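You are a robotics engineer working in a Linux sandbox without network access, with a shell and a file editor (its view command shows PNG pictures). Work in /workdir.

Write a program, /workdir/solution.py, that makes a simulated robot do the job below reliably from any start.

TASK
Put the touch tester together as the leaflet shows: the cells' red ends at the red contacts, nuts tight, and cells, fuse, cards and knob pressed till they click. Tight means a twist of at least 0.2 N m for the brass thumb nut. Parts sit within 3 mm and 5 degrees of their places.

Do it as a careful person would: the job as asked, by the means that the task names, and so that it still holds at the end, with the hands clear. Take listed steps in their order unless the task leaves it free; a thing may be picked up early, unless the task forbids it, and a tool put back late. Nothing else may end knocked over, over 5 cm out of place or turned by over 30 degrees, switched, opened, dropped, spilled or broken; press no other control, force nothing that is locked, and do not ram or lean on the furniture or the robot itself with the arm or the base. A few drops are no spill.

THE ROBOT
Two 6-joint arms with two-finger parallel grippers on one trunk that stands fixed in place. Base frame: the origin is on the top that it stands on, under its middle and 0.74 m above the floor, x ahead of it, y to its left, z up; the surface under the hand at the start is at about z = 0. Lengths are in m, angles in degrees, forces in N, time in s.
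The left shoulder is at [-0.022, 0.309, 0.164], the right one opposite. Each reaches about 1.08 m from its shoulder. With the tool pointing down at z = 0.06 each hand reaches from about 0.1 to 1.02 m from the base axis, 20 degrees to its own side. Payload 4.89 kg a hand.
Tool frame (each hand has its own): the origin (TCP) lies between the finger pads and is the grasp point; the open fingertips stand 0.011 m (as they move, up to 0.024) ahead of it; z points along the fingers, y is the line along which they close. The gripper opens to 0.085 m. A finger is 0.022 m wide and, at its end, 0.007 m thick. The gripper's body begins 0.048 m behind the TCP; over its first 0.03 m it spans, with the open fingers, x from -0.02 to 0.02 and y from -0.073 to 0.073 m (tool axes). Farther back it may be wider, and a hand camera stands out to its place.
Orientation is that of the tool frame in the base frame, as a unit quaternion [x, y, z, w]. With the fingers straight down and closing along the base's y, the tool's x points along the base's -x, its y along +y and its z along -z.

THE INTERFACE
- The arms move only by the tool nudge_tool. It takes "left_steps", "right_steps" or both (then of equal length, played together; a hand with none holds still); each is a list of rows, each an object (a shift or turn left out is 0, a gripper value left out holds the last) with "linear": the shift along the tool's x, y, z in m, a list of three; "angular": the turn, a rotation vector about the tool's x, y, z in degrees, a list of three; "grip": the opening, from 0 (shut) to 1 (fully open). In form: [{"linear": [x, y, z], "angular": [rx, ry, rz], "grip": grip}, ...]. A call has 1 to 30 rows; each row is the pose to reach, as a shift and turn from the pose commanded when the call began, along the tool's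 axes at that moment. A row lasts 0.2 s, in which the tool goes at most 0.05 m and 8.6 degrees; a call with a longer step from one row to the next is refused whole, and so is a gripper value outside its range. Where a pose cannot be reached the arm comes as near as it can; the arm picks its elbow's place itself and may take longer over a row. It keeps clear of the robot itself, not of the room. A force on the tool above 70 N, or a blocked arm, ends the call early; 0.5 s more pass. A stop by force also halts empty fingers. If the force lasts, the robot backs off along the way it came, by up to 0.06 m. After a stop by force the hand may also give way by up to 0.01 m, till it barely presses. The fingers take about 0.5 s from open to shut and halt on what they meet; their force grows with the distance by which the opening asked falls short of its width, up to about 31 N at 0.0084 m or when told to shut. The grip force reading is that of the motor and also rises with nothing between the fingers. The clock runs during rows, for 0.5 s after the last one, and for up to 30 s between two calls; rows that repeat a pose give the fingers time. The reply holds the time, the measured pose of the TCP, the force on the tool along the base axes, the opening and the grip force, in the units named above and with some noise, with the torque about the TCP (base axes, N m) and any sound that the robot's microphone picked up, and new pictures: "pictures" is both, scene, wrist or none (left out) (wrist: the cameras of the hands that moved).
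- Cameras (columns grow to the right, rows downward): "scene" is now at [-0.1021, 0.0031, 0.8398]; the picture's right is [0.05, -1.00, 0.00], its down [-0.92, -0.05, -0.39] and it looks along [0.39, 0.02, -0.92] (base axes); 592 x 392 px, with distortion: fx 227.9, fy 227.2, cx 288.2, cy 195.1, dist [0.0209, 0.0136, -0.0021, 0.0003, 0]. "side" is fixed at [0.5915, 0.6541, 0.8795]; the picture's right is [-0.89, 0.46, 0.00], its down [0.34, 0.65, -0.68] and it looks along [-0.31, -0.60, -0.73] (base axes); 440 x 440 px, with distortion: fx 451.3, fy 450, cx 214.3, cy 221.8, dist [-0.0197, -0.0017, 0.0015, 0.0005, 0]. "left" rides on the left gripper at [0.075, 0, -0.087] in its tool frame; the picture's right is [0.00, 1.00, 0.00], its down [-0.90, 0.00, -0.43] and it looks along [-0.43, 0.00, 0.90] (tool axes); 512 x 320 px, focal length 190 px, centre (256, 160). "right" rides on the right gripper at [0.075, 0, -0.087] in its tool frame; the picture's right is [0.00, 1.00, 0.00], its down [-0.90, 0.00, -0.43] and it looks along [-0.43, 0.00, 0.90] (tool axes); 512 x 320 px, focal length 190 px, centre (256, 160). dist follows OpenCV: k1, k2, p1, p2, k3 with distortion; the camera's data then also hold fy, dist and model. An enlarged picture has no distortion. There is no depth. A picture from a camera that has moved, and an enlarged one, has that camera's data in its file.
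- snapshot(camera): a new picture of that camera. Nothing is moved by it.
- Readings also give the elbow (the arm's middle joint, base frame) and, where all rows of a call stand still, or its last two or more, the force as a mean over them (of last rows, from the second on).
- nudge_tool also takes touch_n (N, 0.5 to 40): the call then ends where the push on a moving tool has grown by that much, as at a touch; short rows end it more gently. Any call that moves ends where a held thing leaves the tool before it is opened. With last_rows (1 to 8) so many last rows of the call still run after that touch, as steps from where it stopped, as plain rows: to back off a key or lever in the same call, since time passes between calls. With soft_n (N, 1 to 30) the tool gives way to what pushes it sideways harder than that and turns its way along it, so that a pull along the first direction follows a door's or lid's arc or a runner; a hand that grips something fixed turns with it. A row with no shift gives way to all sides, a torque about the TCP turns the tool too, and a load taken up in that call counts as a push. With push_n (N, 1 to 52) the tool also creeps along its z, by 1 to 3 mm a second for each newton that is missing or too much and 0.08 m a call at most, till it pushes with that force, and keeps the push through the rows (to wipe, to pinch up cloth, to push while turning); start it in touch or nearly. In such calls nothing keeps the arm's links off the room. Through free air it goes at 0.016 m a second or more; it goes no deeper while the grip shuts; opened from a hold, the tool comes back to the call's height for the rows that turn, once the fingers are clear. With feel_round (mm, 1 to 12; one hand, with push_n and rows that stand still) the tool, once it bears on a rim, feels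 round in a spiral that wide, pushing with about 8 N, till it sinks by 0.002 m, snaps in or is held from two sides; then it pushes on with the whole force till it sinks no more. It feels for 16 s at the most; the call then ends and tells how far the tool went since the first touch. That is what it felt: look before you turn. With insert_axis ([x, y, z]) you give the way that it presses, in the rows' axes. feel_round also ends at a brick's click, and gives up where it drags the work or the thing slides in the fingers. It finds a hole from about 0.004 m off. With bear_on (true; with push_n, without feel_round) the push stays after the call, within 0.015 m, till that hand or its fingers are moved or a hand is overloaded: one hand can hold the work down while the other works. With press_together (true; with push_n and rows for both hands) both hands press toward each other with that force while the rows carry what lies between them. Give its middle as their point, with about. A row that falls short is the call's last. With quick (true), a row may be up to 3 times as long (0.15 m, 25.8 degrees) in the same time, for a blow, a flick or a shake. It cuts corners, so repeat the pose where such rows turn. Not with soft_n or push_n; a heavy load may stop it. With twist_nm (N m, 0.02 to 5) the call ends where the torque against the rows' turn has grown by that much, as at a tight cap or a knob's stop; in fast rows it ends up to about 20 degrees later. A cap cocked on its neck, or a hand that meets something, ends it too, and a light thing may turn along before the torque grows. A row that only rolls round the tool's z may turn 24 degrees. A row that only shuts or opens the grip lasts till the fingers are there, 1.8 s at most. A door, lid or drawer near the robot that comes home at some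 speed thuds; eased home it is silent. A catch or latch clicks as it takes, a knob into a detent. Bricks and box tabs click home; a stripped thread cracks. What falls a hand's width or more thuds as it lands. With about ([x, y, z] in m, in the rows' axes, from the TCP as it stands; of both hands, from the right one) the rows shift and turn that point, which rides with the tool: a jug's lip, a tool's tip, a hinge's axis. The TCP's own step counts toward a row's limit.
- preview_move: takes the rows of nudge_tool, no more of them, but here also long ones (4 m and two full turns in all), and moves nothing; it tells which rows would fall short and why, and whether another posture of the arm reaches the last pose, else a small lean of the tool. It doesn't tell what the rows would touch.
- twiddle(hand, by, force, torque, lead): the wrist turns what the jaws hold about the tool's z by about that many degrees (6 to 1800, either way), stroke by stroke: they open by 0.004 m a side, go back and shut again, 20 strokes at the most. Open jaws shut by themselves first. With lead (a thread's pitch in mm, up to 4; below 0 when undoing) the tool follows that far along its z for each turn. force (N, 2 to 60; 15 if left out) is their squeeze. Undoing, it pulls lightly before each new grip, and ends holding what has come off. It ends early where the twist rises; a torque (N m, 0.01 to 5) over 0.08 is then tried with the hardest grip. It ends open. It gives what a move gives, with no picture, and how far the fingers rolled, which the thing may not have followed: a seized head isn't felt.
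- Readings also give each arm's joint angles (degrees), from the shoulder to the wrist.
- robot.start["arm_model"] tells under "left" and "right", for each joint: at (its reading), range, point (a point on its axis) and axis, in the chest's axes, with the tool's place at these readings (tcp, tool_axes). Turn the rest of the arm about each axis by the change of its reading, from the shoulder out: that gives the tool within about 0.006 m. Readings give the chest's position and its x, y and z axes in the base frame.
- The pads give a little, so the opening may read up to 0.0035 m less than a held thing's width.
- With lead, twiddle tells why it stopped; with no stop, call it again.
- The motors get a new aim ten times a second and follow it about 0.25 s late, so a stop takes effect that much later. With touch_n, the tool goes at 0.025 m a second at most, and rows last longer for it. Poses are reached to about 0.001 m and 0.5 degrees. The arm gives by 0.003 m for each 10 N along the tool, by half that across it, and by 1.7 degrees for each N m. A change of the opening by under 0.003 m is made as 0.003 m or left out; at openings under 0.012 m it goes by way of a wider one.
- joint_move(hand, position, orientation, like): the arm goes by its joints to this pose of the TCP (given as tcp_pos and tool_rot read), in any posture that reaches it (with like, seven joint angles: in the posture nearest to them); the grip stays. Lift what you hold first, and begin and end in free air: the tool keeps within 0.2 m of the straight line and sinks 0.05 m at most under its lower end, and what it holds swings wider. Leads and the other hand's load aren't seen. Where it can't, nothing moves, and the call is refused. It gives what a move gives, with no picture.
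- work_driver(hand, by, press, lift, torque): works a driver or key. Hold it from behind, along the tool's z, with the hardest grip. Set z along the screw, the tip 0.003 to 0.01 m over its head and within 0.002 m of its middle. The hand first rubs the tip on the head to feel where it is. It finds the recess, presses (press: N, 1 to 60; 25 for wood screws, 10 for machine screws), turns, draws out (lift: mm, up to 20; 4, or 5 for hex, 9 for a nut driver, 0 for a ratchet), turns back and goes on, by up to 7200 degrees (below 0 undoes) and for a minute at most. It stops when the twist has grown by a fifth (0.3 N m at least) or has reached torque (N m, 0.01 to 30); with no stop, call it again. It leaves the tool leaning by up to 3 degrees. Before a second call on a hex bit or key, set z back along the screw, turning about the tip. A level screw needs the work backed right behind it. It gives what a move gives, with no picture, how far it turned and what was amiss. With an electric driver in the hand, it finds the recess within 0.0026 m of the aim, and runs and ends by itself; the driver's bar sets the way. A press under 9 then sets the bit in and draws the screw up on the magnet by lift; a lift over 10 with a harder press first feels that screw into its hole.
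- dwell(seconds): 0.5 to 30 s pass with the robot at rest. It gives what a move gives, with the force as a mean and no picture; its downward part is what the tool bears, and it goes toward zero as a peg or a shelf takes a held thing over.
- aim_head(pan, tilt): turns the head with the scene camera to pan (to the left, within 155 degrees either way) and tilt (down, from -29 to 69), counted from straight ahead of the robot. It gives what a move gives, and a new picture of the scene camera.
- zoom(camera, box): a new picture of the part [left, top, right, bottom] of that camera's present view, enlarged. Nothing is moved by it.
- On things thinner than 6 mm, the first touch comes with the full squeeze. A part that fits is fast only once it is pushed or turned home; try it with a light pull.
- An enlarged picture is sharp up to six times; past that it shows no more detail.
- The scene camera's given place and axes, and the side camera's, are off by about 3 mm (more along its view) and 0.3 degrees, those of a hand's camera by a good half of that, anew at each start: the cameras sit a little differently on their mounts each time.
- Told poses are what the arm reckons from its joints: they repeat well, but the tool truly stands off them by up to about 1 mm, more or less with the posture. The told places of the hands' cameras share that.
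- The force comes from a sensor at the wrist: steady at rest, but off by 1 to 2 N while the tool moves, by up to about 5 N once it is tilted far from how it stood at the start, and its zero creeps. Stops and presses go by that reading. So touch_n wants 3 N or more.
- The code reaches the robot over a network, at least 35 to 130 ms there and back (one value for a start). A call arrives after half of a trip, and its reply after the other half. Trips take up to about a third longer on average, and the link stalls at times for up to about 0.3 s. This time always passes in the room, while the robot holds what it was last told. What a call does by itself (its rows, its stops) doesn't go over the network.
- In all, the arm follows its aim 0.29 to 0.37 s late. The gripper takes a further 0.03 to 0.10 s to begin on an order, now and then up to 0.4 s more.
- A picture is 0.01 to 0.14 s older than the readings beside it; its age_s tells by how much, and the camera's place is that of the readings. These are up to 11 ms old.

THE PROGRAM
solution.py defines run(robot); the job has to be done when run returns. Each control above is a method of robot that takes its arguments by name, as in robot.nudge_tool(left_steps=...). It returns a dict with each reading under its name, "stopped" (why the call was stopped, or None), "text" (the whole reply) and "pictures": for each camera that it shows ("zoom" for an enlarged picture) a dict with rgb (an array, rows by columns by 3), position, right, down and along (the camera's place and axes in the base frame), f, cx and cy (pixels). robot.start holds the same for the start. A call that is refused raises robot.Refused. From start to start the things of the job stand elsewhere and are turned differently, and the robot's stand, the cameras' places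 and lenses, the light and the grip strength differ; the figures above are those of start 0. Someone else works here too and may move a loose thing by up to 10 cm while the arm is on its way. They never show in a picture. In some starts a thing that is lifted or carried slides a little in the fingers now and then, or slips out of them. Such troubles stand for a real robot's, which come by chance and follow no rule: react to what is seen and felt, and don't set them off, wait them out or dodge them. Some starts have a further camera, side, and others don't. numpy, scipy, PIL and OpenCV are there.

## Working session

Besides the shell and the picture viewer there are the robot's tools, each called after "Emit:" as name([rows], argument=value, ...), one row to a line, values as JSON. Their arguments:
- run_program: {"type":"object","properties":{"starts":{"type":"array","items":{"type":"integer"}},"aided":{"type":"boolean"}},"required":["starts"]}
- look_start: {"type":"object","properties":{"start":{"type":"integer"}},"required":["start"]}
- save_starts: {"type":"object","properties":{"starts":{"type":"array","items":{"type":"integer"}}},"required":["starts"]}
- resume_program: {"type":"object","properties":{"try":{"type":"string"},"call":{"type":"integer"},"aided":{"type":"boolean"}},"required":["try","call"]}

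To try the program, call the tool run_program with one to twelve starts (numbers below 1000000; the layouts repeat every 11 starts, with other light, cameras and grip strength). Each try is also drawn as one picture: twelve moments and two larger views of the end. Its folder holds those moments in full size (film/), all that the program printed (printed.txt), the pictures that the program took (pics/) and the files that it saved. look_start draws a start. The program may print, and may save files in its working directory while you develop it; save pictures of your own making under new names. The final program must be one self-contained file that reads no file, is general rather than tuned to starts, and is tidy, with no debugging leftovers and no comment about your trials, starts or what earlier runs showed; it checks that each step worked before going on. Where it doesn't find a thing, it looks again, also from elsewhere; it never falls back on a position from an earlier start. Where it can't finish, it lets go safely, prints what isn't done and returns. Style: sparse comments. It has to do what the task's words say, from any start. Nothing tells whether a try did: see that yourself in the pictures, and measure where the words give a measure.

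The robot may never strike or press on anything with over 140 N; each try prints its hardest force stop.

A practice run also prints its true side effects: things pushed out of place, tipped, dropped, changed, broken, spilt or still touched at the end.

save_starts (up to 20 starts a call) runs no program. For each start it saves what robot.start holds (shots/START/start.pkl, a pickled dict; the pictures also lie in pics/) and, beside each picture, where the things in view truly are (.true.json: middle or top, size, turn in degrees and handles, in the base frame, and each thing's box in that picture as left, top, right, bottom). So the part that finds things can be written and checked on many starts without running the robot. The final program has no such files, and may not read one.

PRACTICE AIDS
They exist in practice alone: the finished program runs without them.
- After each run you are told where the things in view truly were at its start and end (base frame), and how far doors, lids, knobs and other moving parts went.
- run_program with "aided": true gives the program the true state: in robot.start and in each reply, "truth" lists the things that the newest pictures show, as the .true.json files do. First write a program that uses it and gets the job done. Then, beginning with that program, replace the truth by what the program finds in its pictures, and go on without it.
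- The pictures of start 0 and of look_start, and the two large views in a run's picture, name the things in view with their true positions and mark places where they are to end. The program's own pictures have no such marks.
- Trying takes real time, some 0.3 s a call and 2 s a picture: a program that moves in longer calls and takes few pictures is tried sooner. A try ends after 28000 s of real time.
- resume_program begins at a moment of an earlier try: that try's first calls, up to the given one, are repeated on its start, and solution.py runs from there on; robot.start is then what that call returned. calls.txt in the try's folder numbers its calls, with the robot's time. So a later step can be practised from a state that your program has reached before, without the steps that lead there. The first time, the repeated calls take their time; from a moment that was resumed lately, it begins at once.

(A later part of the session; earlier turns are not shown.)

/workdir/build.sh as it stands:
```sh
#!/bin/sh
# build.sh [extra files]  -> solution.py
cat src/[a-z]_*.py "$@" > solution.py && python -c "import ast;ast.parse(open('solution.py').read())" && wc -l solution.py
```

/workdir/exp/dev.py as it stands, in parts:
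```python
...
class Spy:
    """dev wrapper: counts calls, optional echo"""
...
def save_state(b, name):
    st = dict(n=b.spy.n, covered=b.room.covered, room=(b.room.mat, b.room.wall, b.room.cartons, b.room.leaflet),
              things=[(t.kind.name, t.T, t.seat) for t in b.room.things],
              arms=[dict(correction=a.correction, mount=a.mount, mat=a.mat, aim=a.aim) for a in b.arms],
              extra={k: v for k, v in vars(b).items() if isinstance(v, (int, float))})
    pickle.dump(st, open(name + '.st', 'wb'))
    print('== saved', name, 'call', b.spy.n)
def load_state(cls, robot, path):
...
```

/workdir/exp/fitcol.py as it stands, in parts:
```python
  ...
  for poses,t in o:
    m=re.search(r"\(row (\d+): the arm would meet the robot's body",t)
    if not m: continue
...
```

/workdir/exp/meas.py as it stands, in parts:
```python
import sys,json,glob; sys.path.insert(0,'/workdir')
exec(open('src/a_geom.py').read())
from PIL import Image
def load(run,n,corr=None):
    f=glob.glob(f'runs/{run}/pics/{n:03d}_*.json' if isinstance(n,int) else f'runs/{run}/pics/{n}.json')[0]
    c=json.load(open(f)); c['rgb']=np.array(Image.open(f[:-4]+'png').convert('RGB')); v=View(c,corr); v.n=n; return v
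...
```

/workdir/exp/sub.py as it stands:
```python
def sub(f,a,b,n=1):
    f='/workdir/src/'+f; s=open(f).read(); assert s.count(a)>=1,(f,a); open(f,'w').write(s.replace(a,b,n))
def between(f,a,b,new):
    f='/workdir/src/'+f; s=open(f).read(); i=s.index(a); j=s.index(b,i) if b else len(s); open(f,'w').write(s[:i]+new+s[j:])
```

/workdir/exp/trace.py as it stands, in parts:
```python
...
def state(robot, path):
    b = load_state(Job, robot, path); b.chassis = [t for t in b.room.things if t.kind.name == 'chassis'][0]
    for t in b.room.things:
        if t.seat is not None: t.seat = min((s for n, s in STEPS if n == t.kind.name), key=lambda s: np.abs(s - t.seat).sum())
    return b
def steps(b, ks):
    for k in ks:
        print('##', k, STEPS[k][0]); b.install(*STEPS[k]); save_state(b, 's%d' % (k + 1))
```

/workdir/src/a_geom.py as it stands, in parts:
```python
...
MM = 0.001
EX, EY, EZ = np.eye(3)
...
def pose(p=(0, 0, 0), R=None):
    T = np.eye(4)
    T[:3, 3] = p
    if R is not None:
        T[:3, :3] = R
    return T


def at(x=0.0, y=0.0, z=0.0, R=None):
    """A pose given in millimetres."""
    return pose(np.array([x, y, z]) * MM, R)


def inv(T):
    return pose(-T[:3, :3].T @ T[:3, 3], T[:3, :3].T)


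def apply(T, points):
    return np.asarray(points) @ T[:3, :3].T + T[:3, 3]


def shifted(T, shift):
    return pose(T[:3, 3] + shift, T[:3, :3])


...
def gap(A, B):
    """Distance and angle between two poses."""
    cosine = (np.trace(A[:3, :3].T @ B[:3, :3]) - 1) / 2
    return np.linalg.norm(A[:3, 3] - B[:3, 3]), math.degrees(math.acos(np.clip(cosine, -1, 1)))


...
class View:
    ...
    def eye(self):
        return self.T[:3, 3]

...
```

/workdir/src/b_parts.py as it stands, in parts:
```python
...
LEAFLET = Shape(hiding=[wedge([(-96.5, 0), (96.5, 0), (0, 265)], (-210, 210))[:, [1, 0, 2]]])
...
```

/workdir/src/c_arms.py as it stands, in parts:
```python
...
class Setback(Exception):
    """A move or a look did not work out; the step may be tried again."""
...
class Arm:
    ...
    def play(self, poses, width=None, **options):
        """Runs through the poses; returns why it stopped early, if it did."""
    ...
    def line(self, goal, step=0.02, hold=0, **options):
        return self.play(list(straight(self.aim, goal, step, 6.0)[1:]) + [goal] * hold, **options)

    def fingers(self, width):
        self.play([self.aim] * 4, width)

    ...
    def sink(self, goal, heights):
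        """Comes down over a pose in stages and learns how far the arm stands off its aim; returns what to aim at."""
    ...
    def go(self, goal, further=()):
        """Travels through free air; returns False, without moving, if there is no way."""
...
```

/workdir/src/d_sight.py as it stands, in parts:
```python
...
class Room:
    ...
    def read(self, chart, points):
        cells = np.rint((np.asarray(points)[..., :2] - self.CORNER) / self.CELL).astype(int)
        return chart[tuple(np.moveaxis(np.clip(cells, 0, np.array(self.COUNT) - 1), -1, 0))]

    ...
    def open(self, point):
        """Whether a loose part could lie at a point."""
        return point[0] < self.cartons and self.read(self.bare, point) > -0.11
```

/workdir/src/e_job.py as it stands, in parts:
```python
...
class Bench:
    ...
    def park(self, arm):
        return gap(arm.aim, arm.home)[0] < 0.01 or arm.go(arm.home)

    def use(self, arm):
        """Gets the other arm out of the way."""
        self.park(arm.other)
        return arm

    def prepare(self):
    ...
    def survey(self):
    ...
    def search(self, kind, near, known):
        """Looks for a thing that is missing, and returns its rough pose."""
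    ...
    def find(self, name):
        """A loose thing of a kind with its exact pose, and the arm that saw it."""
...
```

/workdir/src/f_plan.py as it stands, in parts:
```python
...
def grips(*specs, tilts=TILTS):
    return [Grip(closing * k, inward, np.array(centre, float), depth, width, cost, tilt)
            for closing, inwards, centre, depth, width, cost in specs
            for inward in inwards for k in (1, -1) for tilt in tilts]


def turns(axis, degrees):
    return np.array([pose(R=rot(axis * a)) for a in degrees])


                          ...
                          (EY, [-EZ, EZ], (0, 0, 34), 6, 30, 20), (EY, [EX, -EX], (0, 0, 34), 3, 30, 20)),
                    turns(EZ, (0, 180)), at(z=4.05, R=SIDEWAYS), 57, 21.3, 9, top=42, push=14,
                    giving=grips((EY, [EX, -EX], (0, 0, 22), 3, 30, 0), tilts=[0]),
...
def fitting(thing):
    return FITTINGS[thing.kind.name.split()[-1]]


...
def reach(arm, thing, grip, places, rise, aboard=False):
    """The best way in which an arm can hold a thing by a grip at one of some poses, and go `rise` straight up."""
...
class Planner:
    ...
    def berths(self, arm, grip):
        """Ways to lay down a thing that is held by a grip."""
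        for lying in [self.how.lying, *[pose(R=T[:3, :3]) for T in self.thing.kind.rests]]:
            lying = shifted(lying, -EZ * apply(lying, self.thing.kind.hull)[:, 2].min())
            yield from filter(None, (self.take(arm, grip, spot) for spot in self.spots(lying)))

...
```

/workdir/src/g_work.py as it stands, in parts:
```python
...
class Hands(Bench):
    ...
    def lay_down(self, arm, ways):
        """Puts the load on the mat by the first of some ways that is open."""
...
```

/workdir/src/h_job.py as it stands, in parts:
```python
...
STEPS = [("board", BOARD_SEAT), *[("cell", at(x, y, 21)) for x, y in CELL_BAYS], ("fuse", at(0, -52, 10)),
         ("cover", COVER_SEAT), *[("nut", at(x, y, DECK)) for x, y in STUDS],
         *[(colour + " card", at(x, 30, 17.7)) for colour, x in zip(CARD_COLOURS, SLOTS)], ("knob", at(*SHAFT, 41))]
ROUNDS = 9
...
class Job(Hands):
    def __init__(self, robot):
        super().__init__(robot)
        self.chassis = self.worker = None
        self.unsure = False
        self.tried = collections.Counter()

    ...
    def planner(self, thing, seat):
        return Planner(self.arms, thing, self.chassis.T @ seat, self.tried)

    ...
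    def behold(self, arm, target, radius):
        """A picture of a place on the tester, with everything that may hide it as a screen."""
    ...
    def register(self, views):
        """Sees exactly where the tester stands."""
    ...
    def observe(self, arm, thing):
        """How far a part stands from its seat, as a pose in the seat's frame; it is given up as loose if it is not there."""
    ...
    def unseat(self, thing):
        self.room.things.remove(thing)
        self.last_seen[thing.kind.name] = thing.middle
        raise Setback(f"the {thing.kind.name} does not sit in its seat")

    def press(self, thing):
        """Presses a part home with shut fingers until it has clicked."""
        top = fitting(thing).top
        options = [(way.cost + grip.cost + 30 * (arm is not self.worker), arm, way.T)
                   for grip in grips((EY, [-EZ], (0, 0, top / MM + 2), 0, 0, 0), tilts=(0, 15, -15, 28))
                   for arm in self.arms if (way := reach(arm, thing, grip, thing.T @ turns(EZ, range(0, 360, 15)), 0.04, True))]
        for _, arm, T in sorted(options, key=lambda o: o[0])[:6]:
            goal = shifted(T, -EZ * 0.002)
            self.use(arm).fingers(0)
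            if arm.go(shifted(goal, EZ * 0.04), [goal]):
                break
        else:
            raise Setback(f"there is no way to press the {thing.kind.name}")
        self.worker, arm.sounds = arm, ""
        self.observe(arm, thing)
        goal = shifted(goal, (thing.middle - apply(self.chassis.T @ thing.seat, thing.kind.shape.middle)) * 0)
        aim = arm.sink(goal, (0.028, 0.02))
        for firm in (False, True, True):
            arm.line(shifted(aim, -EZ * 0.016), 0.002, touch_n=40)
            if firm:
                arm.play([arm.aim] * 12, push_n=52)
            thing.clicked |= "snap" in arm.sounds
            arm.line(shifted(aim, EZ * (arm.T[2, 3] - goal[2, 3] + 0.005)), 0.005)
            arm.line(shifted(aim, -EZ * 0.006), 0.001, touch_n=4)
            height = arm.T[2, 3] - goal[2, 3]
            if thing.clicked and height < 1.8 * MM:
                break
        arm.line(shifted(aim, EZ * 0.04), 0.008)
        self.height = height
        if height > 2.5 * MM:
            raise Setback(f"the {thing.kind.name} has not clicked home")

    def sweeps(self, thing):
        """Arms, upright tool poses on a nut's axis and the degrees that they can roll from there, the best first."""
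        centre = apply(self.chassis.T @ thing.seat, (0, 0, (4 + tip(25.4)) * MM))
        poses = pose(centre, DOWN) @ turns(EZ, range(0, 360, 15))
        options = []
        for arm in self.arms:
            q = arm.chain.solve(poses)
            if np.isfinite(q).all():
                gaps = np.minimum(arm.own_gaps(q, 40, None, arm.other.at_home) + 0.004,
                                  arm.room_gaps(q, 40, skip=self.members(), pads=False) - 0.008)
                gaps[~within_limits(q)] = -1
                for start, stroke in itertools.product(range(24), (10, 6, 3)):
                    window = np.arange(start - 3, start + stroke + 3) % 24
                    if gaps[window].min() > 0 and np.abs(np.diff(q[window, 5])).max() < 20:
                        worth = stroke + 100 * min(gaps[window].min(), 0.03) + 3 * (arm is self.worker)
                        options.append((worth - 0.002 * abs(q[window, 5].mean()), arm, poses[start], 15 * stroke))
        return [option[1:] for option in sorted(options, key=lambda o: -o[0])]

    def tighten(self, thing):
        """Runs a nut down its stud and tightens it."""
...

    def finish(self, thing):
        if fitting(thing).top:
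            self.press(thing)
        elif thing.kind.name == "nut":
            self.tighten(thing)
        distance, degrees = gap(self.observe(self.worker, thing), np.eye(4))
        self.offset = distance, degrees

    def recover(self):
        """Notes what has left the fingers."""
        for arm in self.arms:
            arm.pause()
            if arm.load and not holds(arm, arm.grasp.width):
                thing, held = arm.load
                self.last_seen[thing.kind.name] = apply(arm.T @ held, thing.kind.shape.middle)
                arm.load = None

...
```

View /workdir/v/m.png

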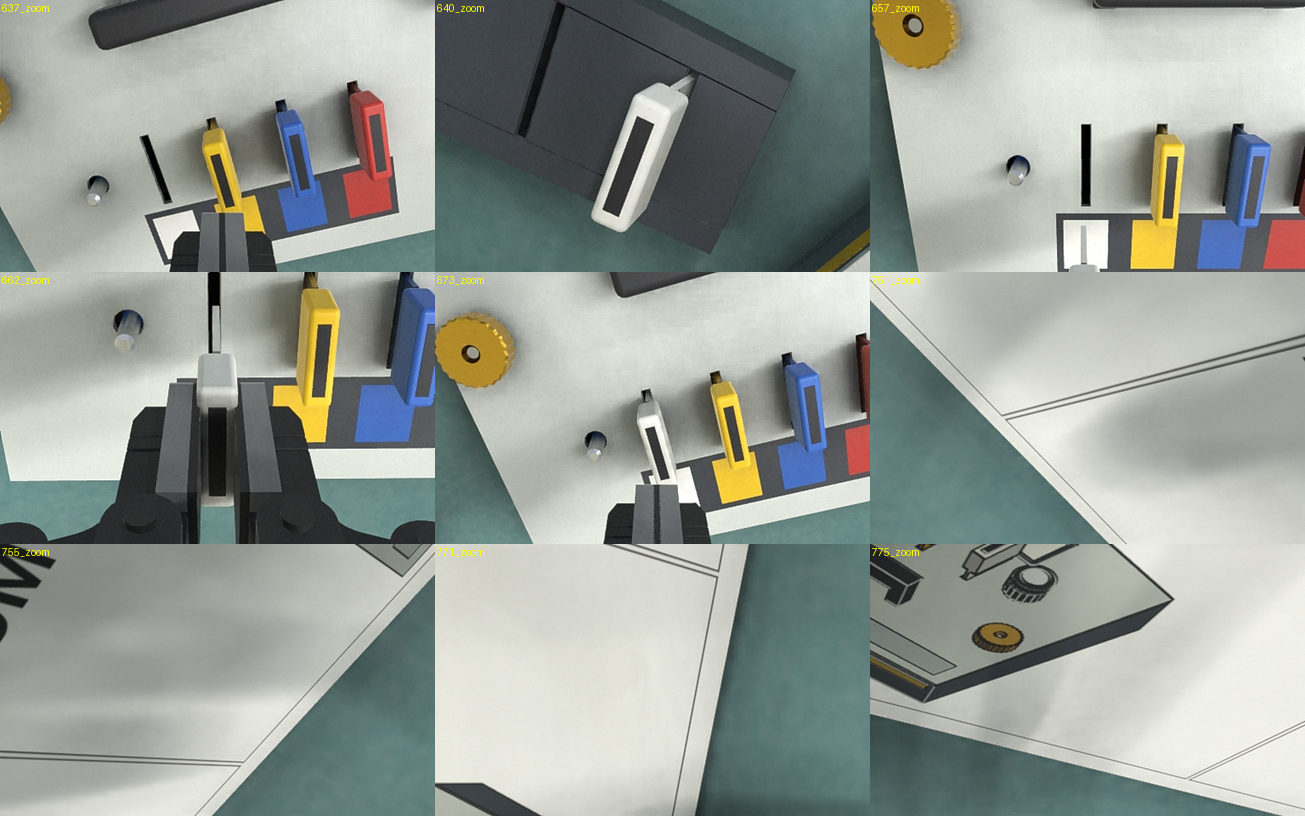

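```bash
cd /workdir
python - <<'E'
exec(open('exp/sub.py').read())
sub('h_job.py',"at(x, 30, 17.7)","at(x, 30, 20)")
sub('f_plan.py',"57, 21.3, 9, top=42","55, 19, 6.5, top=42")
sub('d_sight.py',"""        return point[0] < self.cartons and self.read(self.bare, point) > -0.11
""","""        printed = self.leaflet is not None and LEAFLET.distance(apply(inv(self.leaflet), [point * (1, 1, 0)]))[0] < 0.013
        return point[0] < self.cartons and self.read(self.bare, point) > -0.11 and not printed
""")
between('h_job.py','    def press(self','    def sweeps','''    def press(self, thing):
        """Presses a part home with shut fingers until it has clicked."""
        how, name = fitting(thing), thing.kind.name
        options = [(way.cost + grip.cost + 30 * (arm is not self.worker), arm, shifted(way.T, -EZ * 2 * MM))
                   for grip in grips((EY, [-EZ], (0, 0, how.top / MM + 2), 0, 0, 0), tilts=(0, 15, -15, 28))
                   for arm in self.arms if (way := reach(arm, thing, grip, thing.T @ turns(EZ, range(0, 360, 15)), 0.04, True))]
        for _, arm, goal in sorted(options, key=lambda o: o[0])[:6]:
            self.use(arm).fingers(0)
            if arm.go(shifted(goal, EZ * 0.04), [goal]):
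                break
        else:
            raise Setback(f"there is no way to press the {name}")
        self.worker, arm.sounds, goal = arm, "", inv(thing.T) @ goal
        self.register([self.behold(arm, thing.middle, thing.kind.reach + 0.035)])
        goal = thing.T @ goal
        aim = arm.sink(goal, (0.028, 0.02))

        def feel_top():
            arm.line(shifted(aim, -EZ * 0.005), 0.001, hold=1, touch_n=4)
            return arm.T[2, 3] - goal[2, 3]

        height = feel_top()
        standing = -3 * MM < height < how.inside + 3 * MM
        for firm in (False, True, True) if standing else ():
            arm.line(shifted(aim, -EZ * 0.016), 0.002, touch_n=40)
            if firm:
                arm.play([arm.aim] * 12, push_n=52)
            thing.clicked |= "snap" in arm.sounds
            arm.line(shifted(aim, EZ * (arm.T[2, 3] - goal[2, 3] + 0.006)), 0.005)
            height = feel_top()
            if thing.clicked and height < 1.8 * MM:
                break
        arm.line(shifted(aim, EZ * 0.04), 0.008)
        self.height = height
        if not standing or height < -3 * MM:
            self.unseat(thing)
        if height > 2.2 * MM:
            raise Setback(f"the {name} has not clicked home")

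''')
between('h_job.py','    def finish(self','    def recover','''    def finish(self, thing):
        if fitting(thing).top:
            self.press(thing)
        elif thing.kind.name == "nut":
            self.tighten(thing)
        else:
            distance, degrees = gap(self.observe(self.worker, thing), np.eye(4))
            if distance > 2.8 * MM or degrees > 2.5:
                self.unseat(thing)

''')
E
cat > exp/e14.py <<'E'
def run(robot):
    b = state(robot, '/workdir/runs/026_start12/s10.st'); b.spy.echo = True
    steps(b, range(10, 12))
E
./build.sh exp/dev.py exp/trace.py exp/e14.py
```

```text
2151 solution.py
```

Emit:
resume_program(try="026_start12", call=582, aided=true)

```text
start 12: the program crashed; ended at 1054 s after 98 calls; force stops 2, the hardest at 81 N; side effects: touch knob is still touched; picture: runs/027_start12/film.png
truly, at the start (base frame, m): touch tester chassis middle [0.218, 0.006, 0.026], turned -18.0 degrees; main board middle [0.04, -0.215, 0.028], turned -3.0 degrees; tester cover middle [0.219, 0.249, 0.014], turned -88.0 degrees; cell middle [0.288, -0.458, 0.009], turned -126.0 degrees; cell middle [0.345, -0.406, 0.009], turned 40.0 degrees; fuse middle [0.362, -0.248, 0.003], turned 127.0 degrees; brass thumb nut middle [0.289, 0.418, 0.007], turned -91.0 degrees; brass thumb nut middle [0.24, 0.515, 0.007], turned -4.0 degrees; round knob middle [0.349, 0.426, 0.008], turned -157.0 degrees; red model card middle [0.247, -0.183, 0.026], turned -87.0 degrees; blue model card middle [0.252, -0.279, 0.026], turned -87.0 degrees; yellow model card middle [0.25, -0.247, 0.026], turned -87.0 degrees; white model card middle [0.246, -0.152, 0.026], turned -87.0 degrees; tester leaflet middle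 [0.514, 0.011, 0.133], turned -104.0 degrees; sealed cragfil carton middle [0.567, -0.435, 0.052], turned -93.0 degrees; sealed cragfil carton middle [0.573, -0.56, 0.052], turned -88.0 degrees
truly, at the end (base frame, m): touch tester chassis middle [0.217, 0.007, 0.026], turned -18.0 degrees; main board middle [0.227, 0.035, 0.034], turned -18.0 degrees; tester cover middle [0.217, 0.006, 0.05], turned -18.0 degrees; brass thumb nut middle [0.044, -0.047, 0.007], turned -146.0 degrees; brass thumb nut middle [0.127, 0.016, 0.046], turned -127.0 degrees; round knob middle [0.3, 0.003, 0.088], turned 125.0 degrees; red model card middle [0.247, -0.183, 0.026], turned -87.0 degrees; blue model card middle [0.252, -0.279, 0.026], turned -87.0 degrees; yellow model card middle [0.25, -0.247, 0.026], turned -87.0 degrees; white model card middle [0.259, 0.024, 0.041], turned -18.0 degrees; slotted card holder middle [0.249, -0.215, 0.009], turned -87.0 degrees; tester leaflet middle [0.604, 0.007, 0.133], turned -90.0 degrees; ribbed board rest middle [0.087, -0.229, 0.007], turned -85.0 degrees; sealed cragfil carton middle [0.573, -0.56, 0.052], turned -88.0 degrees; sealed cragfil carton middle [0.567, -0.435, 0.052], turned -93.0 degrees; cell rest middle [0.244, -0.36, 0.007], turned -106.0 degrees
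at 81 N
  [650] nudge_tool | stops so far: 4, the hardest at 81 N
Trying again: the left arm was stopped on its way: fell short.
  [651] dwell | stops so far: 4, the hardest at 81 N
  [652] dwell | stops so far: 4, the hardest at 81 N
  [654] nudge_tool | stops so far: 4, the hardest at 81 N
Trying again: the left arm was stopped on its way: fell short.
  [655] dwell | stops so far: 4, the hardest at 81 N
  [656] dwell | stops so far: 4, the hardest at 81 N
  [658] nudge_tool | stops so far: 4, the hardest at 81 N
Trying again: the left arm was stopped on its way: fell short.
  [659] dwell | stops so far: 4, the hardest at 81 N
  [660] dwell | stops so far: 4, the hardest at 81 N
  [662] nudge_tool | stops so far: 4, the hardest at 81 N
Trying again: the left arm was stopped on its way: fell short.
  [663] dwell | stops so far: 4, the hardest at 81 N
  [664] dwell | stops so far: 4, the hardest at 81 N
  [666] nudge_tool | stops so far: 4, the hardest at 81 N
Trying again: the left arm was stopped on its way: fell short.
  [667] dwell | stops so far: 4, the hardest at 81 N
  [668] dwell | stops so far: 4, the hardest at 81 N
  [670] nudge_tool | stops so far: 4, the hardest at 81 N
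Trying again: the left arm was stopped on its way: fell short.
  [671] dwell | stops so far: 4, the hardest at 81 N
  [672] dwell | stops so far: 4, the hardest at 81 N
  [674] nudge_tool | stops so far: 4, the hardest at 81 N
Trying again: the left arm was stopped on its way: fell short.
  [675] dwell | stops so far: 4, the hardest at 81 N
  [676] dwell | stops so far: 4, the hardest at 81 N
  [678] nudge_tool | stops so far: 4, the hardest at 81 N
Trying again: the left arm was stopped on its way: fell short.
  [679] dwell | stops so far: 4, the hardest at 81 N
  [680] dwell | stops so far: 4, the hardest at 81 N
Traceback (most recent call last):
  File "solution.py", line 2151, in run
    steps(b, range(10, 12))
    ~~~~~^^^^^^^^^^^^^^^^^^
  File "solution.py", line 2148, in steps
    print('##', k, STEPS[k][0]); b.install(*STEPS[k]); save_state(b, 's%d' % (k + 1))
                                 ~~~~~~~~~^^^^^^^^^^^
  File "solution.py", line 2063, in install
    raise Impasse(f"the {name} could not be fitted")
<run_path>.Impasse: the knob could not be fitted
```

```bash
cd /workdir && grep -v "stops so far: ., the hardest at .. N$" runs/027_start12/printed.txt | head -30 | cut -c1-250; sed -n '376,384p' runs/026_start12/calls.txt | tr '\n' ';'; echo; sed -n '376,384p' runs/027_start12/calls.txt | tr '\n' ';'
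```

```text
## 10 white card
 [590] inspect white card right True [ 245.9 -151.     5.5] [ 1.  -1.  92.7] err [-0.1  0.5  0.5]
 [599] took right w8.1/8.1 lean 1 c3
 [603] unit moved [0.2 1.1 0.1] [-0.  -0.   0.5]
 [608] gauge 0.67 slide [-0.1  0.   0.8] [ 0.2 -0.4 -0. ] err [ 0.1 -0.2  0.3]
 [612] insert True feel False [0.4 0.3 2.6] F [0.7 0.8 0.3] heard: snap
 [626] pressed right h -1.9 clicked True
== saved s11 call 626
## 11 knob
 [635] inspect knob left True [350.2 425.8   0. ] [ 0.  -0.  -1.5] err [ 1.2 -0.2  0. ]
 [644] took left w21.7/21.6 lean 0 c7
Trying again: the left arm was stopped on its way: fell short.
Trying again: the left arm was stopped on its way: fell short.
Trying again: the left arm was stopped on its way: fell short.
Trying again: the left arm was stopped on its way: fell short.
Trying again: the left arm was stopped on its way: fell short.
Trying again: the left arm was stopped on its way: fell short.
Trying again: the left arm was stopped on its way: fell short.
Trying again: the left arm was stopped on its way: fell short.
Trying again: the left arm was stopped on its way: fell short.
Traceback (most recent call last):
  File "solution.py", line 2151, in run
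    steps(b, range(10, 12))
    ~~~~~^^^^^^^^^^^^^^^^^^
  File "solution.py", line 2148, in steps
    print('##', k, STEPS[k][0]); b.install(*STEPS[k]); save_state(b, 's%d' % (k + 1))
376 648.1 s nudge_tool;377 649.8 s nudge_tool;378 652.1 s nudge_tool;379 652.2 s preview_move;380 653.7 s nudge_tool;381 654.8 s dwell;382 655.8 s dwell;383 656.0 s preview_move;384 661.5 s nudge_tool;
376 658.4 s nudge_tool;377 660.1 s nudge_tool;378 662.5 s nudge_tool;379 662.6 s preview_move;380 667.5 s nudge_tool;381 668.6 s dwell;382 669.7 s dwell;383 669.8 s preview_move;384 672.2 s nudge_tool;
```

View /workdir/runs/027_start12/film.png

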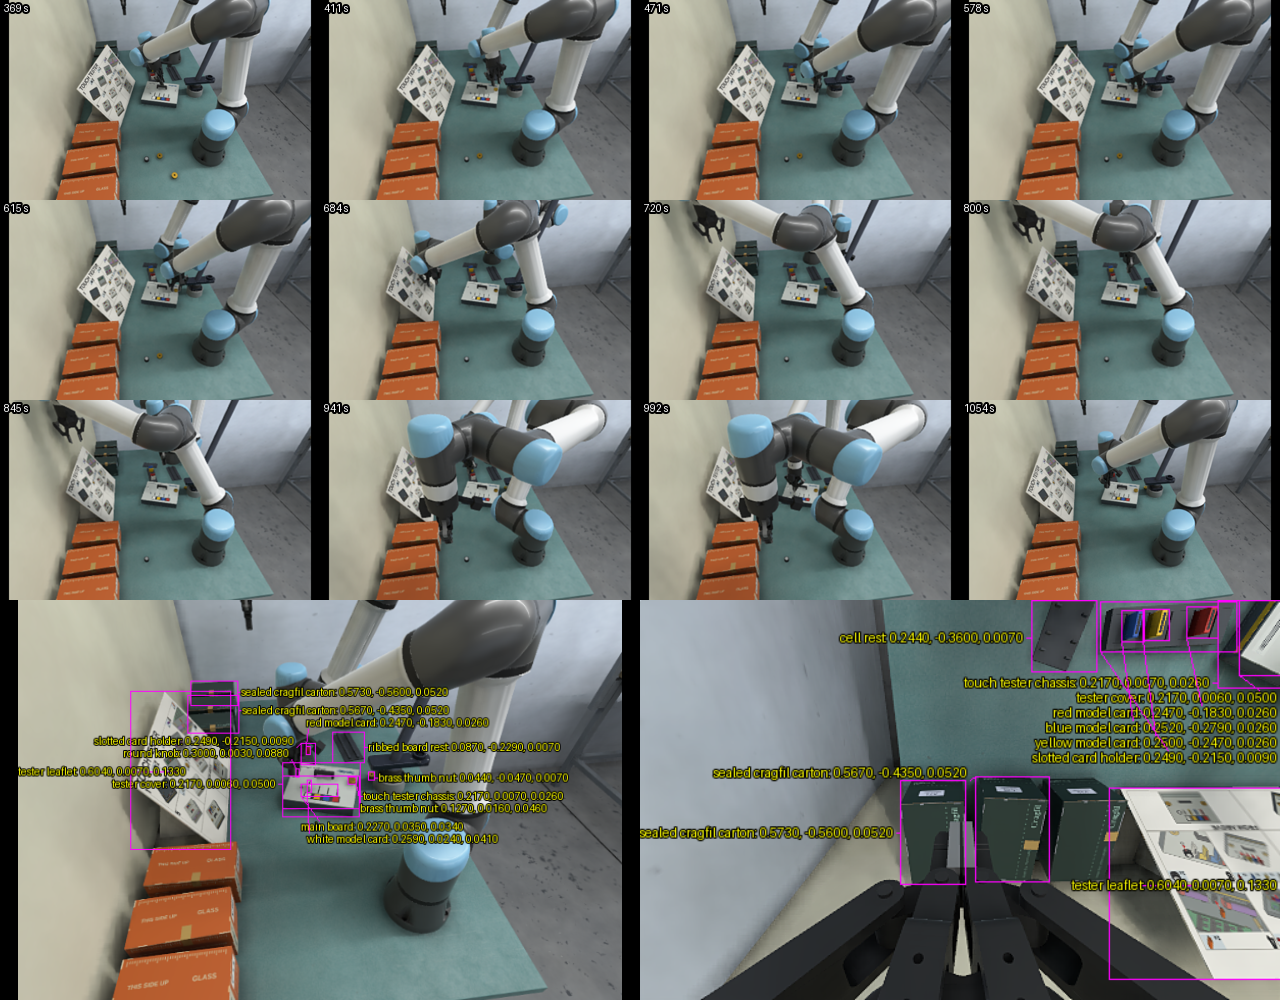

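```bash
cd /workdir
python - <<'E'
import pickle,numpy as np
st=pickle.load(open('runs/027_start12/s11.st','rb')); print([round(np.linalg.det(T),5) for n,T,s in st['things'] if n in('chassis','cover')])
exec(open('exp/sub.py').read())
sub('a_geom.py',"return pose(-T[:3, :3].T @ T[:3, 3], T[:3, :3].T)","return np.linalg.inv(T)")
sub('h_job.py',"standing = -3 * MM <","standing = -3.5 * MM <")
sub('h_job.py',"if not standing or height < -3 * MM:","if not standing or height < -3.5 * MM:")
open('src/h_job.py','a').write('''
    def assemble(self):
        self.prepare()
        self.survey()
        self.chassis = self.find("chassis")[0]
        while self.pending:
            self.install(*self.pending[0])
            self.pending.pop(0)

    def withdraw(self):
        """Lets go of anything still held and takes both hands away."""
        self.recover()
        for arm in self.arms * 2:
            try:
                if arm.load:
                    self.lay_down(arm, self.planner(arm.load[0], np.eye(4)).berths(arm, arm.grasp))
                self.park(arm)
            except Setback as setback:
                print(f"In leaving: {setback}.")
                self.recover()


def run(robot):
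    job = Job(robot)
    try:
        job.assemble()
    except (Impasse, Setback, robot.Refused) as trouble:
        print(f"Stopped: {trouble}. Not fitted: {', '.join(name for name, _ in job.pending)}.")
    job.withdraw()
''')
sub('h_job.py',"        self.unsure = False\n","        self.unsure, self.pending = False, list(STEPS)\n")
E
cat > exp/full.py <<'E'

_run = run; _init = Job.__init__; _install = Job.install
def __init__(self, robot): _init(self, robot); self.spy = robot; Job.me = self
Job.__init__ = __init__
def install(self, name, seat):
    k = len(STEPS) - len(self.pending); print('##', k, name); _install(self, name, seat); save_state(self, 's%d' % (k + 1))
Job.install = install
def run(robot):
    import io, contextlib, traceback
    spy = Spy(robot); spy.echo = True; t0 = time.time()
    class Log:
        f = open('log.txt', 'w'); short = []
        def write(s, x):
            s.f.write(x); s.f.flush()
            if x.startswith(('Trying', 'Stopped', 'In leaving')): s.short.append(x[:110])
        def flush(s): pass
    with contextlib.redirect_stdout(Log()):
        try: _run(spy)
        except Exception: print('Stopped CRASH ' + traceback.format_exc()[-90:]); print(traceback.format_exc())
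    print('left', len(Job.me.pending), 'setbacks', len(Log.short), 'real', round(time.time() - t0), Log.short[-1:])
E
sed -i "s/    print('== saved', name, 'call', b.spy.n)/    print('==', name, b.spy.n)/" exp/dev.py
./build.sh exp/dev.py exp/trace.py exp/full.py
```

```text
[np.float64(0.99692), np.float64(0.99692)]
2197 solution.py
```

Emit:
run_program(starts=[0,1,2,3], aided=true)

```text
start 0: the program ran to its end; ended at 1657 s after 945 calls; force stops 0; side effects: none; picture: runs/028_start0/film.png
truly, at the start (base frame, m): touch tester chassis middle [0.29, -0.072, 0.026], turned 2.0 degrees; main board middle [0.388, -0.285, 0.018], turned 83.0 degrees; tester cover middle [0.19, 0.16, 0.014], turned -80.0 degrees; cell middle [0.349, -0.478, 0.009], turned 29.0 degrees; cell middle [0.434, -0.414, 0.009], turned 166.0 degrees; brass thumb nut middle [0.171, 0.34, 0.007], turned 112.0 degrees; brass thumb nut middle [0.262, 0.338, 0.007], turned 140.0 degrees; round knob middle [0.218, 0.45, 0.008], turned -176.0 degrees; red model card middle [0.308, -0.242, 0.026], turned -90.0 degrees; blue model card middle [0.308, -0.338, 0.026], turned -90.0 degrees; yellow model card middle [0.308, -0.306, 0.026], turned -90.0 degrees; white model card middle [0.308, -0.211, 0.026], turned -90.0 degrees; tester leaflet middle [0.583, -0.031, 0.133], turned -81.0 degrees; sealed cragfil carton middle [0.623, -0.61, 0.052], turned -88.0 degrees; sealed cragfil carton middle [0.617, -0.485, 0.052], turned -92.0 degrees; sealed cragfil carton middle [0.621, -0.355, 0.052], turned -89.0 degrees
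truly, at the end (base frame, m): touch tester chassis middle [0.29, -0.071, 0.026], turned 2.0 degrees; main board middle [0.289, -0.041, 0.034], turned 2.0 degrees; tester cover middle [0.29, -0.071, 0.05], turned 2.0 degrees; cell middle [0.344, -0.121, 0.021], turned 2.0 degrees; cell middle [0.24, -0.125, 0.021], turned 2.0 degrees; brass thumb nut middle [0.203, -0.095, 0.046], turned 93.0 degrees; brass thumb nut middle [0.379, -0.088, 0.046], turned 92.0 degrees; round knob middle [0.349, -0.039, 0.049], turned -133.0 degrees; red model card middle [0.239, -0.043, 0.041], turned 2.0 degrees; blue model card middle [0.266, -0.042, 0.041], turned 3.0 degrees; yellow model card middle [0.295, -0.041, 0.041], turned 3.0 degrees; white model card middle [0.323, -0.04, 0.041], turned 2.0 degrees; sealed ampelvo carton middle [0.615, 0.515, 0.051], turned -90.0 degrees; sealed cragfil carton middle [0.617, -0.485, 0.052], turned -92.0 degrees; sealed cragfil carton middle [0.623, -0.61, 0.052], turned -88.0 degrees; cell rest middle [0.253, -0.425, 0.007], turned -90.0 degrees
left 0 setbacks 10 real 1479 ['Trying again: there is no way to the knob.']

start 1: the program ran to its end; ended at 500 s after 303 calls; force stops 0; side effects: none; picture: runs/028_start1/film.png
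truly, at the start (base frame, m): touch tester chassis middle [0.218, 0.006, 0.026], turned -18.0 degrees; main board middle [0.04, -0.215, 0.028], turned -3.0 degrees; tester cover middle [0.218, 0.249, 0.014], turned -88.0 degrees; cell middle [0.288, -0.458, 0.009], turned -126.0 degrees; cell middle [0.345, -0.406, 0.009], turned 40.0 degrees; fuse middle [0.362, -0.248, 0.003], turned 127.0 degrees; brass thumb nut middle [0.288, 0.418, 0.007], turned -91.0 degrees; brass thumb nut middle [0.24, 0.515, 0.007], turned -4.0 degrees; round knob middle [0.349, 0.426, 0.008], turned -157.0 degrees; red model card middle [0.247, -0.183, 0.026], turned -87.0 degrees; blue model card middle [0.252, -0.278, 0.026], turned -87.0 degrees; yellow model card middle [0.25, -0.246, 0.026], turned -87.0 degrees; white model card middle [0.246, -0.151, 0.026], turned -87.0 degrees; tester leaflet middle [0.514, 0.012, 0.133], turned -104.0 degrees; sealed cragfil carton middle [0.567, -0.435, 0.052], turned -92.0 degrees; sealed cragfil carton middle [0.573, -0.56, 0.052], turned -88.0 degrees
truly, at the end (base frame, m): touch tester chassis middle [0.218, 0.006, 0.026], turned -18.0 degrees; main board middle [0.04, -0.215, 0.028], turned -3.0 degrees; tester cover middle [0.218, 0.249, 0.014], turned -88.0 degrees; cell middle [0.288, -0.458, 0.009], turned -126.0 degrees; cell middle [0.345, -0.406, 0.009], turned 40.0 degrees; fuse middle [0.362, -0.248, 0.003], turned 127.0 degrees; brass thumb nut middle [0.288, 0.418, 0.007], turned -91.0 degrees; brass thumb nut middle [0.24, 0.515, 0.007], turned -4.0 degrees; round knob middle [0.349, 0.426, 0.008], turned -157.0 degrees; red model card middle [0.247, -0.183, 0.026], turned -87.0 degrees; blue model card middle [0.252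, -0.278, 0.026], turned -87.0 degrees; yellow model card middle [0.25, -0.246, 0.026], turned -87.0 degrees; white model card middle [0.246, -0.151, 0.026], turned -87.0 degrees; sealed ampelvo carton middle [0.565, 0.565, 0.051], turned -90.0 degrees; sealed cragfil carton middle [0.573, -0.56, 0.052], turned -88.0 degrees; sealed ampelvo carton middle [0.569, 0.44, 0.051], turned -88.0 degrees
left 12 setbacks 10 real 351 ['Stopped: the board could not be fitted. Not fitted: board, cell, cell, fuse, cover, nut, nut, red card, blue c']

start 2: the program ran to its end; ended at 1397 s after 742 calls; force stops 0; side effects: none; picture: runs/028_start2/film.png
truly, at the start (base frame, m): touch tester chassis middle [0.308, 0.058, 0.026], turned -82.0 degrees; main board middle [0.083, -0.174, 0.026], turned -84.0 degrees; tester cover middle [0.309, 0.31, 0.014], turned -7.0 degrees; cell middle [0.16, -0.343, 0.009], turned 65.0 degrees; cell middle [0.254, -0.208, 0.009], turned 116.0 degrees; fuse middle [0.293, -0.132, 0.003], turned -85.0 degrees; brass thumb nut middle [0.355, 0.555, 0.007], turned 74.0 degrees; brass thumb nut middle [0.376, 0.473, 0.007], turned 126.0 degrees; round knob middle [0.199, 0.441, 0.008], turned -107.0 degrees; red model card middle [0.387, -0.147, 0.026], turned -82.0 degrees; blue model card middle [0.401, -0.242, 0.026], turned -82.0 degrees; yellow model card middle [0.396, -0.21, 0.026], turned -82.0 degrees; white model card middle [0.382, -0.116, 0.026], turned -82.0 degrees; sealed ampelvo carton middle [0.611, 0.36, 0.051], turned -92.0 degrees; sealed cragfil carton middle [0.621, -0.255, 0.052], turned -89.0 degrees; sealed cragfil carton middle [0.617, -0.385, 0.052], turned -93.0 degrees
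truly, at the end (base frame, m): touch tester chassis middle [0.308, 0.059, 0.026], turned -82.0 degrees; main board middle [0.338, 0.063, 0.034], turned -82.0 degrees; tester cover middle [0.308, 0.058, 0.05], turned -82.0 degrees; cell middle [0.249, 0.103, 0.021], turned -82.0 degrees; cell middle [0.264, 0.0, 0.021], turned -82.0 degrees; brass thumb nut middle [0.301, -0.031, 0.046], turned -100.0 degrees; brass thumb nut middle [0.276, 0.143, 0.046], turned 48.0 degrees; round knob middle [0.346, 0.004, 0.049], turned 172.0 degrees; red model card middle [0.331, 0.113, 0.041], turned -82.0 degrees; blue model card middle [0.335, 0.085, 0.041], turned -81.0 degrees; yellow model card middle [0.339, 0.057, 0.041], turned -81.0 degrees; white model card middle [0.342, 0.03, 0.041], turned -81.0 degrees; sealed ampelvo carton middle [0.619, 0.49, 0.051], turned -88.0 degrees; sealed cragfil carton middle [0.623, -0.51, 0.052], turned -88.0 degrees; sealed ampelvo carton middle [0.615, 0.615, 0.051], turned -90.0 degrees; sealed cragfil carton middle [0.617, -0.385, 0.052], turned -93.0 degrees
left 0 setbacks 4 real 1297 ['Trying again: there is no way to the knob.']

start 3: the program ran to its end; ended at 1477 s after 792 calls; force stops 0; side effects: none; picture: runs/028_start3/film.png
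truly, at the start (base frame, m): touch tester chassis middle [0.3, 0.01, 0.026], turned -91.0 degrees; main board middle [0.111, -0.165, 0.018], turned -88.0 degrees; tester cover middle [0.329, 0.267, 0.014], turned -13.0 degrees; cell middle [0.189, -0.377, 0.009], turned 67.0 degrees; cell middle [0.323, -0.445, 0.011], turned -66.0 degrees; fuse middle [0.434, -0.132, 0.003], turned 59.0 degrees; brass thumb nut middle [0.062, 0.19, 0.007], turned 105.0 degrees; brass thumb nut middle [0.22, 0.449, 0.007], turned 23.0 degrees; round knob middle [0.116, 0.317, 0.008], turned 15.0 degrees; red model card middle [0.322, -0.204, 0.026], turned -88.0 degrees; blue model card middle [0.326, -0.3, 0.026], turned -88.0 degrees; yellow model card middle [0.324, -0.268, 0.026], turned -88.0 degrees; white model card middle [0.32, -0.173, 0.026], turned -88.0 degrees; tester leaflet middle [0.574, -0.006, 0.133], turned -89.0 degrees; sealed cragfil carton middle [0.617, -0.435, 0.052], turned -92.0 degrees; cell rest middle [0.362, -0.388, 0.007], turned -81.0 degrees
truly, at the end (base frame, m): touch tester chassis middle [0.298, 0.009, 0.026], turned -91.0 degrees; main board middle [0.329, 0.009, 0.034], turned -91.0 degrees; tester cover middle [0.299, 0.008, 0.05], turned -91.0 degrees; cell middle [0.247, 0.062, 0.021], turned -91.0 degrees; cell middle [0.246, -0.042, 0.021], turned -91.0 degrees; fuse middle [0.246, 0.01, 0.021], turned 89.0 degrees; brass thumb nut middle [0.277, -0.079, 0.046], turned 115.0 degrees; brass thumb nut middle [0.28, 0.097, 0.046], turned -109.0 degrees; round knob middle [0.328, -0.051, 0.049], turned 7.0 degrees; red model card middle [0.329, 0.059, 0.041], turned -91.0 degrees; blue model card middle [0.329, 0.031, 0.041], turned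 89.0 degrees; yellow model card middle [0.329, 0.003, 0.041], turned -91.0 degrees; white model card middle [0.328, -0.025, 0.041], turned -91.0 degrees; sealed ampelvo carton middle [0.615, 0.565, 0.051], turned -90.0 degrees; cell rest middle [0.362, -0.388, 0.007], turned -81.0 degrees; sealed cragfil carton middle [0.623, -0.56, 0.052], turned -88.0 degrees
left 0 setbacks 2 real 1368 ['Trying again: there is no way to the nut.']
```

```bash
cd /workdir
cat > lg.py <<'E'
import sys,glob,re
# lg.py RUNPREFIX [context]  : setbacks per run
ctx=int(sys.argv[2]) if len(sys.argv)>2 else 1
for f in sorted(glob.glob(f'runs/{sys.argv[1]}*/log.txt')):
    L=[l.rstrip() for l in open(f)]; print('=====',f.split('/')[1]); step=''; last=None; shown=-1
    for i,l in enumerate(L):
        if l.startswith('##'): step=l[3:]
        bad=l.startswith(('Trying','Stopped','In leaving','refused')) or 'insert False' in l or 'clicked False' in l or re.search(r'inspect .* False',l) or 'search' in l or 'thud' in l or 'crack' in l or 'hardest' in l
        if bad:
            for j in range(max(shown+1,i-ctx),i+1):
                t=re.sub(r'\s+',' ',L[j]).replace('hand would fall short: ','').replace('the arm would meet ','').replace('Trying again: ','!! ')
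                t=re.sub(r'row [\d, ]+\(','(',t); t=re.sub(r'; no clear posture.*|; the commanded.*','',t)
                print(f'{step:>10s}|',t[:150])
            shown=i
E
python lg.py 028 1
```

```text
===== 028_start0
    3 fuse| ## 3 fuse
    3 fuse|  [212] inspect fuse left False [510.1 253.2 23.3] [ 6.8 115.9 113.3] err ?
    3 fuse|  [276] search fuse [ 154.8 -264.7 16.7] [174.2 -29.7 6.8]
    3 fuse|  [282] inspect fuse right True [ 157.8 -265.4 19.9] [176.4 -35.6 0. ] err [-0.2 0.6 -0.1]
    3 fuse| !! the fingers met something beside the fuse.
    3 fuse|  [298] inspect fuse right True [ 157.8 -266.1 19.9] [ -35.2 -176.5 -0. ] err [-0.2 -0.1 -0.1]
    3 fuse| !! the fingers met something beside the fuse.
    3 fuse|  [314] inspect fuse right True [ 158.1 -266.1 19.9] [-176.5 35.1 0. ] err [ 0.1 -0.1 -0.1]
    3 fuse| !! the fingers met something beside the fuse.
    3 fuse|  [330] inspect fuse right True [ 157.8 -265.9 19.9] [-176.6 34.8 0. ] err [-0.2 0.1 -0.1]
    3 fuse| !! the fingers met something beside the fuse.
   4 cover| preview: right (row 1: the other arm; short by 0.007 m and 1.0 degrees; another posture of the arm reaches the l
   4 cover| !! there is no way to the cover.
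     6 nut| preview: right (row 25: the other arm; short by 0.006 m and 1.0 degrees; another posture of the arm reaches the last
     6 nut| !! there is no way to the nut.
     6 nut| preview: right (row 25: the other arm; short by 0.006 m and 1.0 degrees; another posture of the arm reaches the last
     6 nut| !! there is no way to the nut.
     6 nut|  [579] inspect nut left True [262.3 337.8 0. ] [-0. 0. 5.5] err [ 0.3 -0.2 0. ]
     6 nut| !! the nut did not come between the pads.
     6 nut|  [597] inspect nut left False [261.9 337.6 0. ] [ 0. 0. -9.5] err [ 4.9 89.6 0. ]
     6 nut|  [609] search nut [257.5 248.5 0. ] [ 0. -0. -0.8]
   11 knob| preview: right (row 27: the other arm; short by 0.015 m and 0.0 degrees
   11 knob| !! there is no way to the knob.
   11 knob| preview: right (row 27: the other arm; short by 0.015 m and 0.0 degrees
   11 knob| !! there is no way to the knob.
===== 028_start1
   0 board|  [109] inspect board left True [ 42.1 -214.6 10.7] [ 1. -7.6 -2.7] err [-0.3 0.1 0.4]
   0 board| !! there is no way to the board.
   0 board|  [132] inspect board left True [ 42.2 -213.1 10.4] [ 0.8 -7.5 -2.7] err [-0.1 1.7 0.2]
   0 board| !! there is no way to the board.
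   0 board|  [155] inspect board left True [ 42.1 -214.7 10.4] [ 1.1 -7.6 -2.7] err [-0.3 0.1 0.2]
   0 board| !! there is no way to the board.
   0 board|  [178] inspect board left True [ 42.2 -214.6 10.9] [ 1.3 -7.7 -2.7] err [-0.2 0. 0.6]
   0 board| !! there is no way to the board.
   0 board|  [201] inspect board left True [ 42.3 -214.6 10.5] [ 0.9 -7.6 -2.6] err [-0.1 0.2 0.3]
   0 board| !! there is no way to the board.
   0 board|  [224] inspect board left True [ 42.3 -214.6 10.5] [ 1. -7.6 -2.7] err [-0. 0.1 0.2]
   0 board| !! there is no way to the board.
   0 board|  [247] inspect board left True [ 42.3 -214.6 10.4] [ 1. -7.6 -2.7] err [-0.1 0.1 0.2]
   0 board| !! there is no way to the board.
   0 board|  [271] inspect board left True [ 42.4 -214.6 10.4] [ 0.8 -7.5 -2.6] err [0.1 0.2 0.1]
   0 board| !! there is no way to the board.
   0 board|  [295] inspect board left True [ 42.2 -213.4 10.5] [ 0.5 -7.6 -2.5] err [-0.1 1.5 0.3]
   0 board| !! there is no way to the board.
   0 board| Stopped: the board could not be fitted. Not fitted: board, cell, cell, fuse, cover, nut, nut, red card, blue card, yellow card, white card, knob.
===== 028_start2
   11 knob|  [636] inspect knob right True [198. 440. 0.] [ 0. 0. -0.6] err [-1. -1. 0.]
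   11 knob| !! there is no way to the knob.
   11 knob|  [654] inspect knob right True [198. 440.3 0. ] [ 0. 0. -0.1] err [-1. -0.7 0. ]
   11 knob| !! there is no way to the knob.
   11 knob|  [672] inspect knob right True [198.1 440.4 0. ] [ 0. 0. -0.2] err [-0.9 -0.6 0. ]
   11 knob| !! there is no way to the knob.
   11 knob|  [691] inspect knob right True [198.2 440. 0. ] [ 0. 0. -0.5] err [-0.8 -1. 0. ]
   11 knob| !! there is no way to the knob.
===== 028_start3
   0 board|  [125] gauge 0.63 slide [ 0.8 0. -0.1] [-0.2 0.2 -0.3] err [-0.3 0.2 0.6]
   0 board|  [130] insert False feel False [-0.2 0.6 51.7] F [-1.1 0.9 -1.1]
     5 nut|  [370] inspect nut right True [219.9 448.5 0. ] [ 0. -0. -7.1] err [-0.1 -0.5 0. ]
     5 nut| !! there is no way to the nut.
     5 nut|  [387] inspect nut right True [220. 448.5 0. ] [ 0. -0. -7.1] err [-0. -0.5 0. ]
     5 nut| !! there is no way to the nut.
     6 nut|  [486] gauge 0.74 slide [ 1.1 -0. 1.2] [ 0.1 1.4 -0.2] err [-0.3 0.3 -0.6]
     6 nut|  [491] insert False feel False [-0. 0.4 30.2] F [-1.3 0. -0.6]
10 white card|  [694] gauge 0.67 slide [0. 0.1 0.6] [-0.3 -0.7 0.1] err [1. 0.7 0.2]
10 white card|  [699] insert False feel False [ 0.5 -0.2 55. ] F [-0.7 0.2 -0.8]
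```

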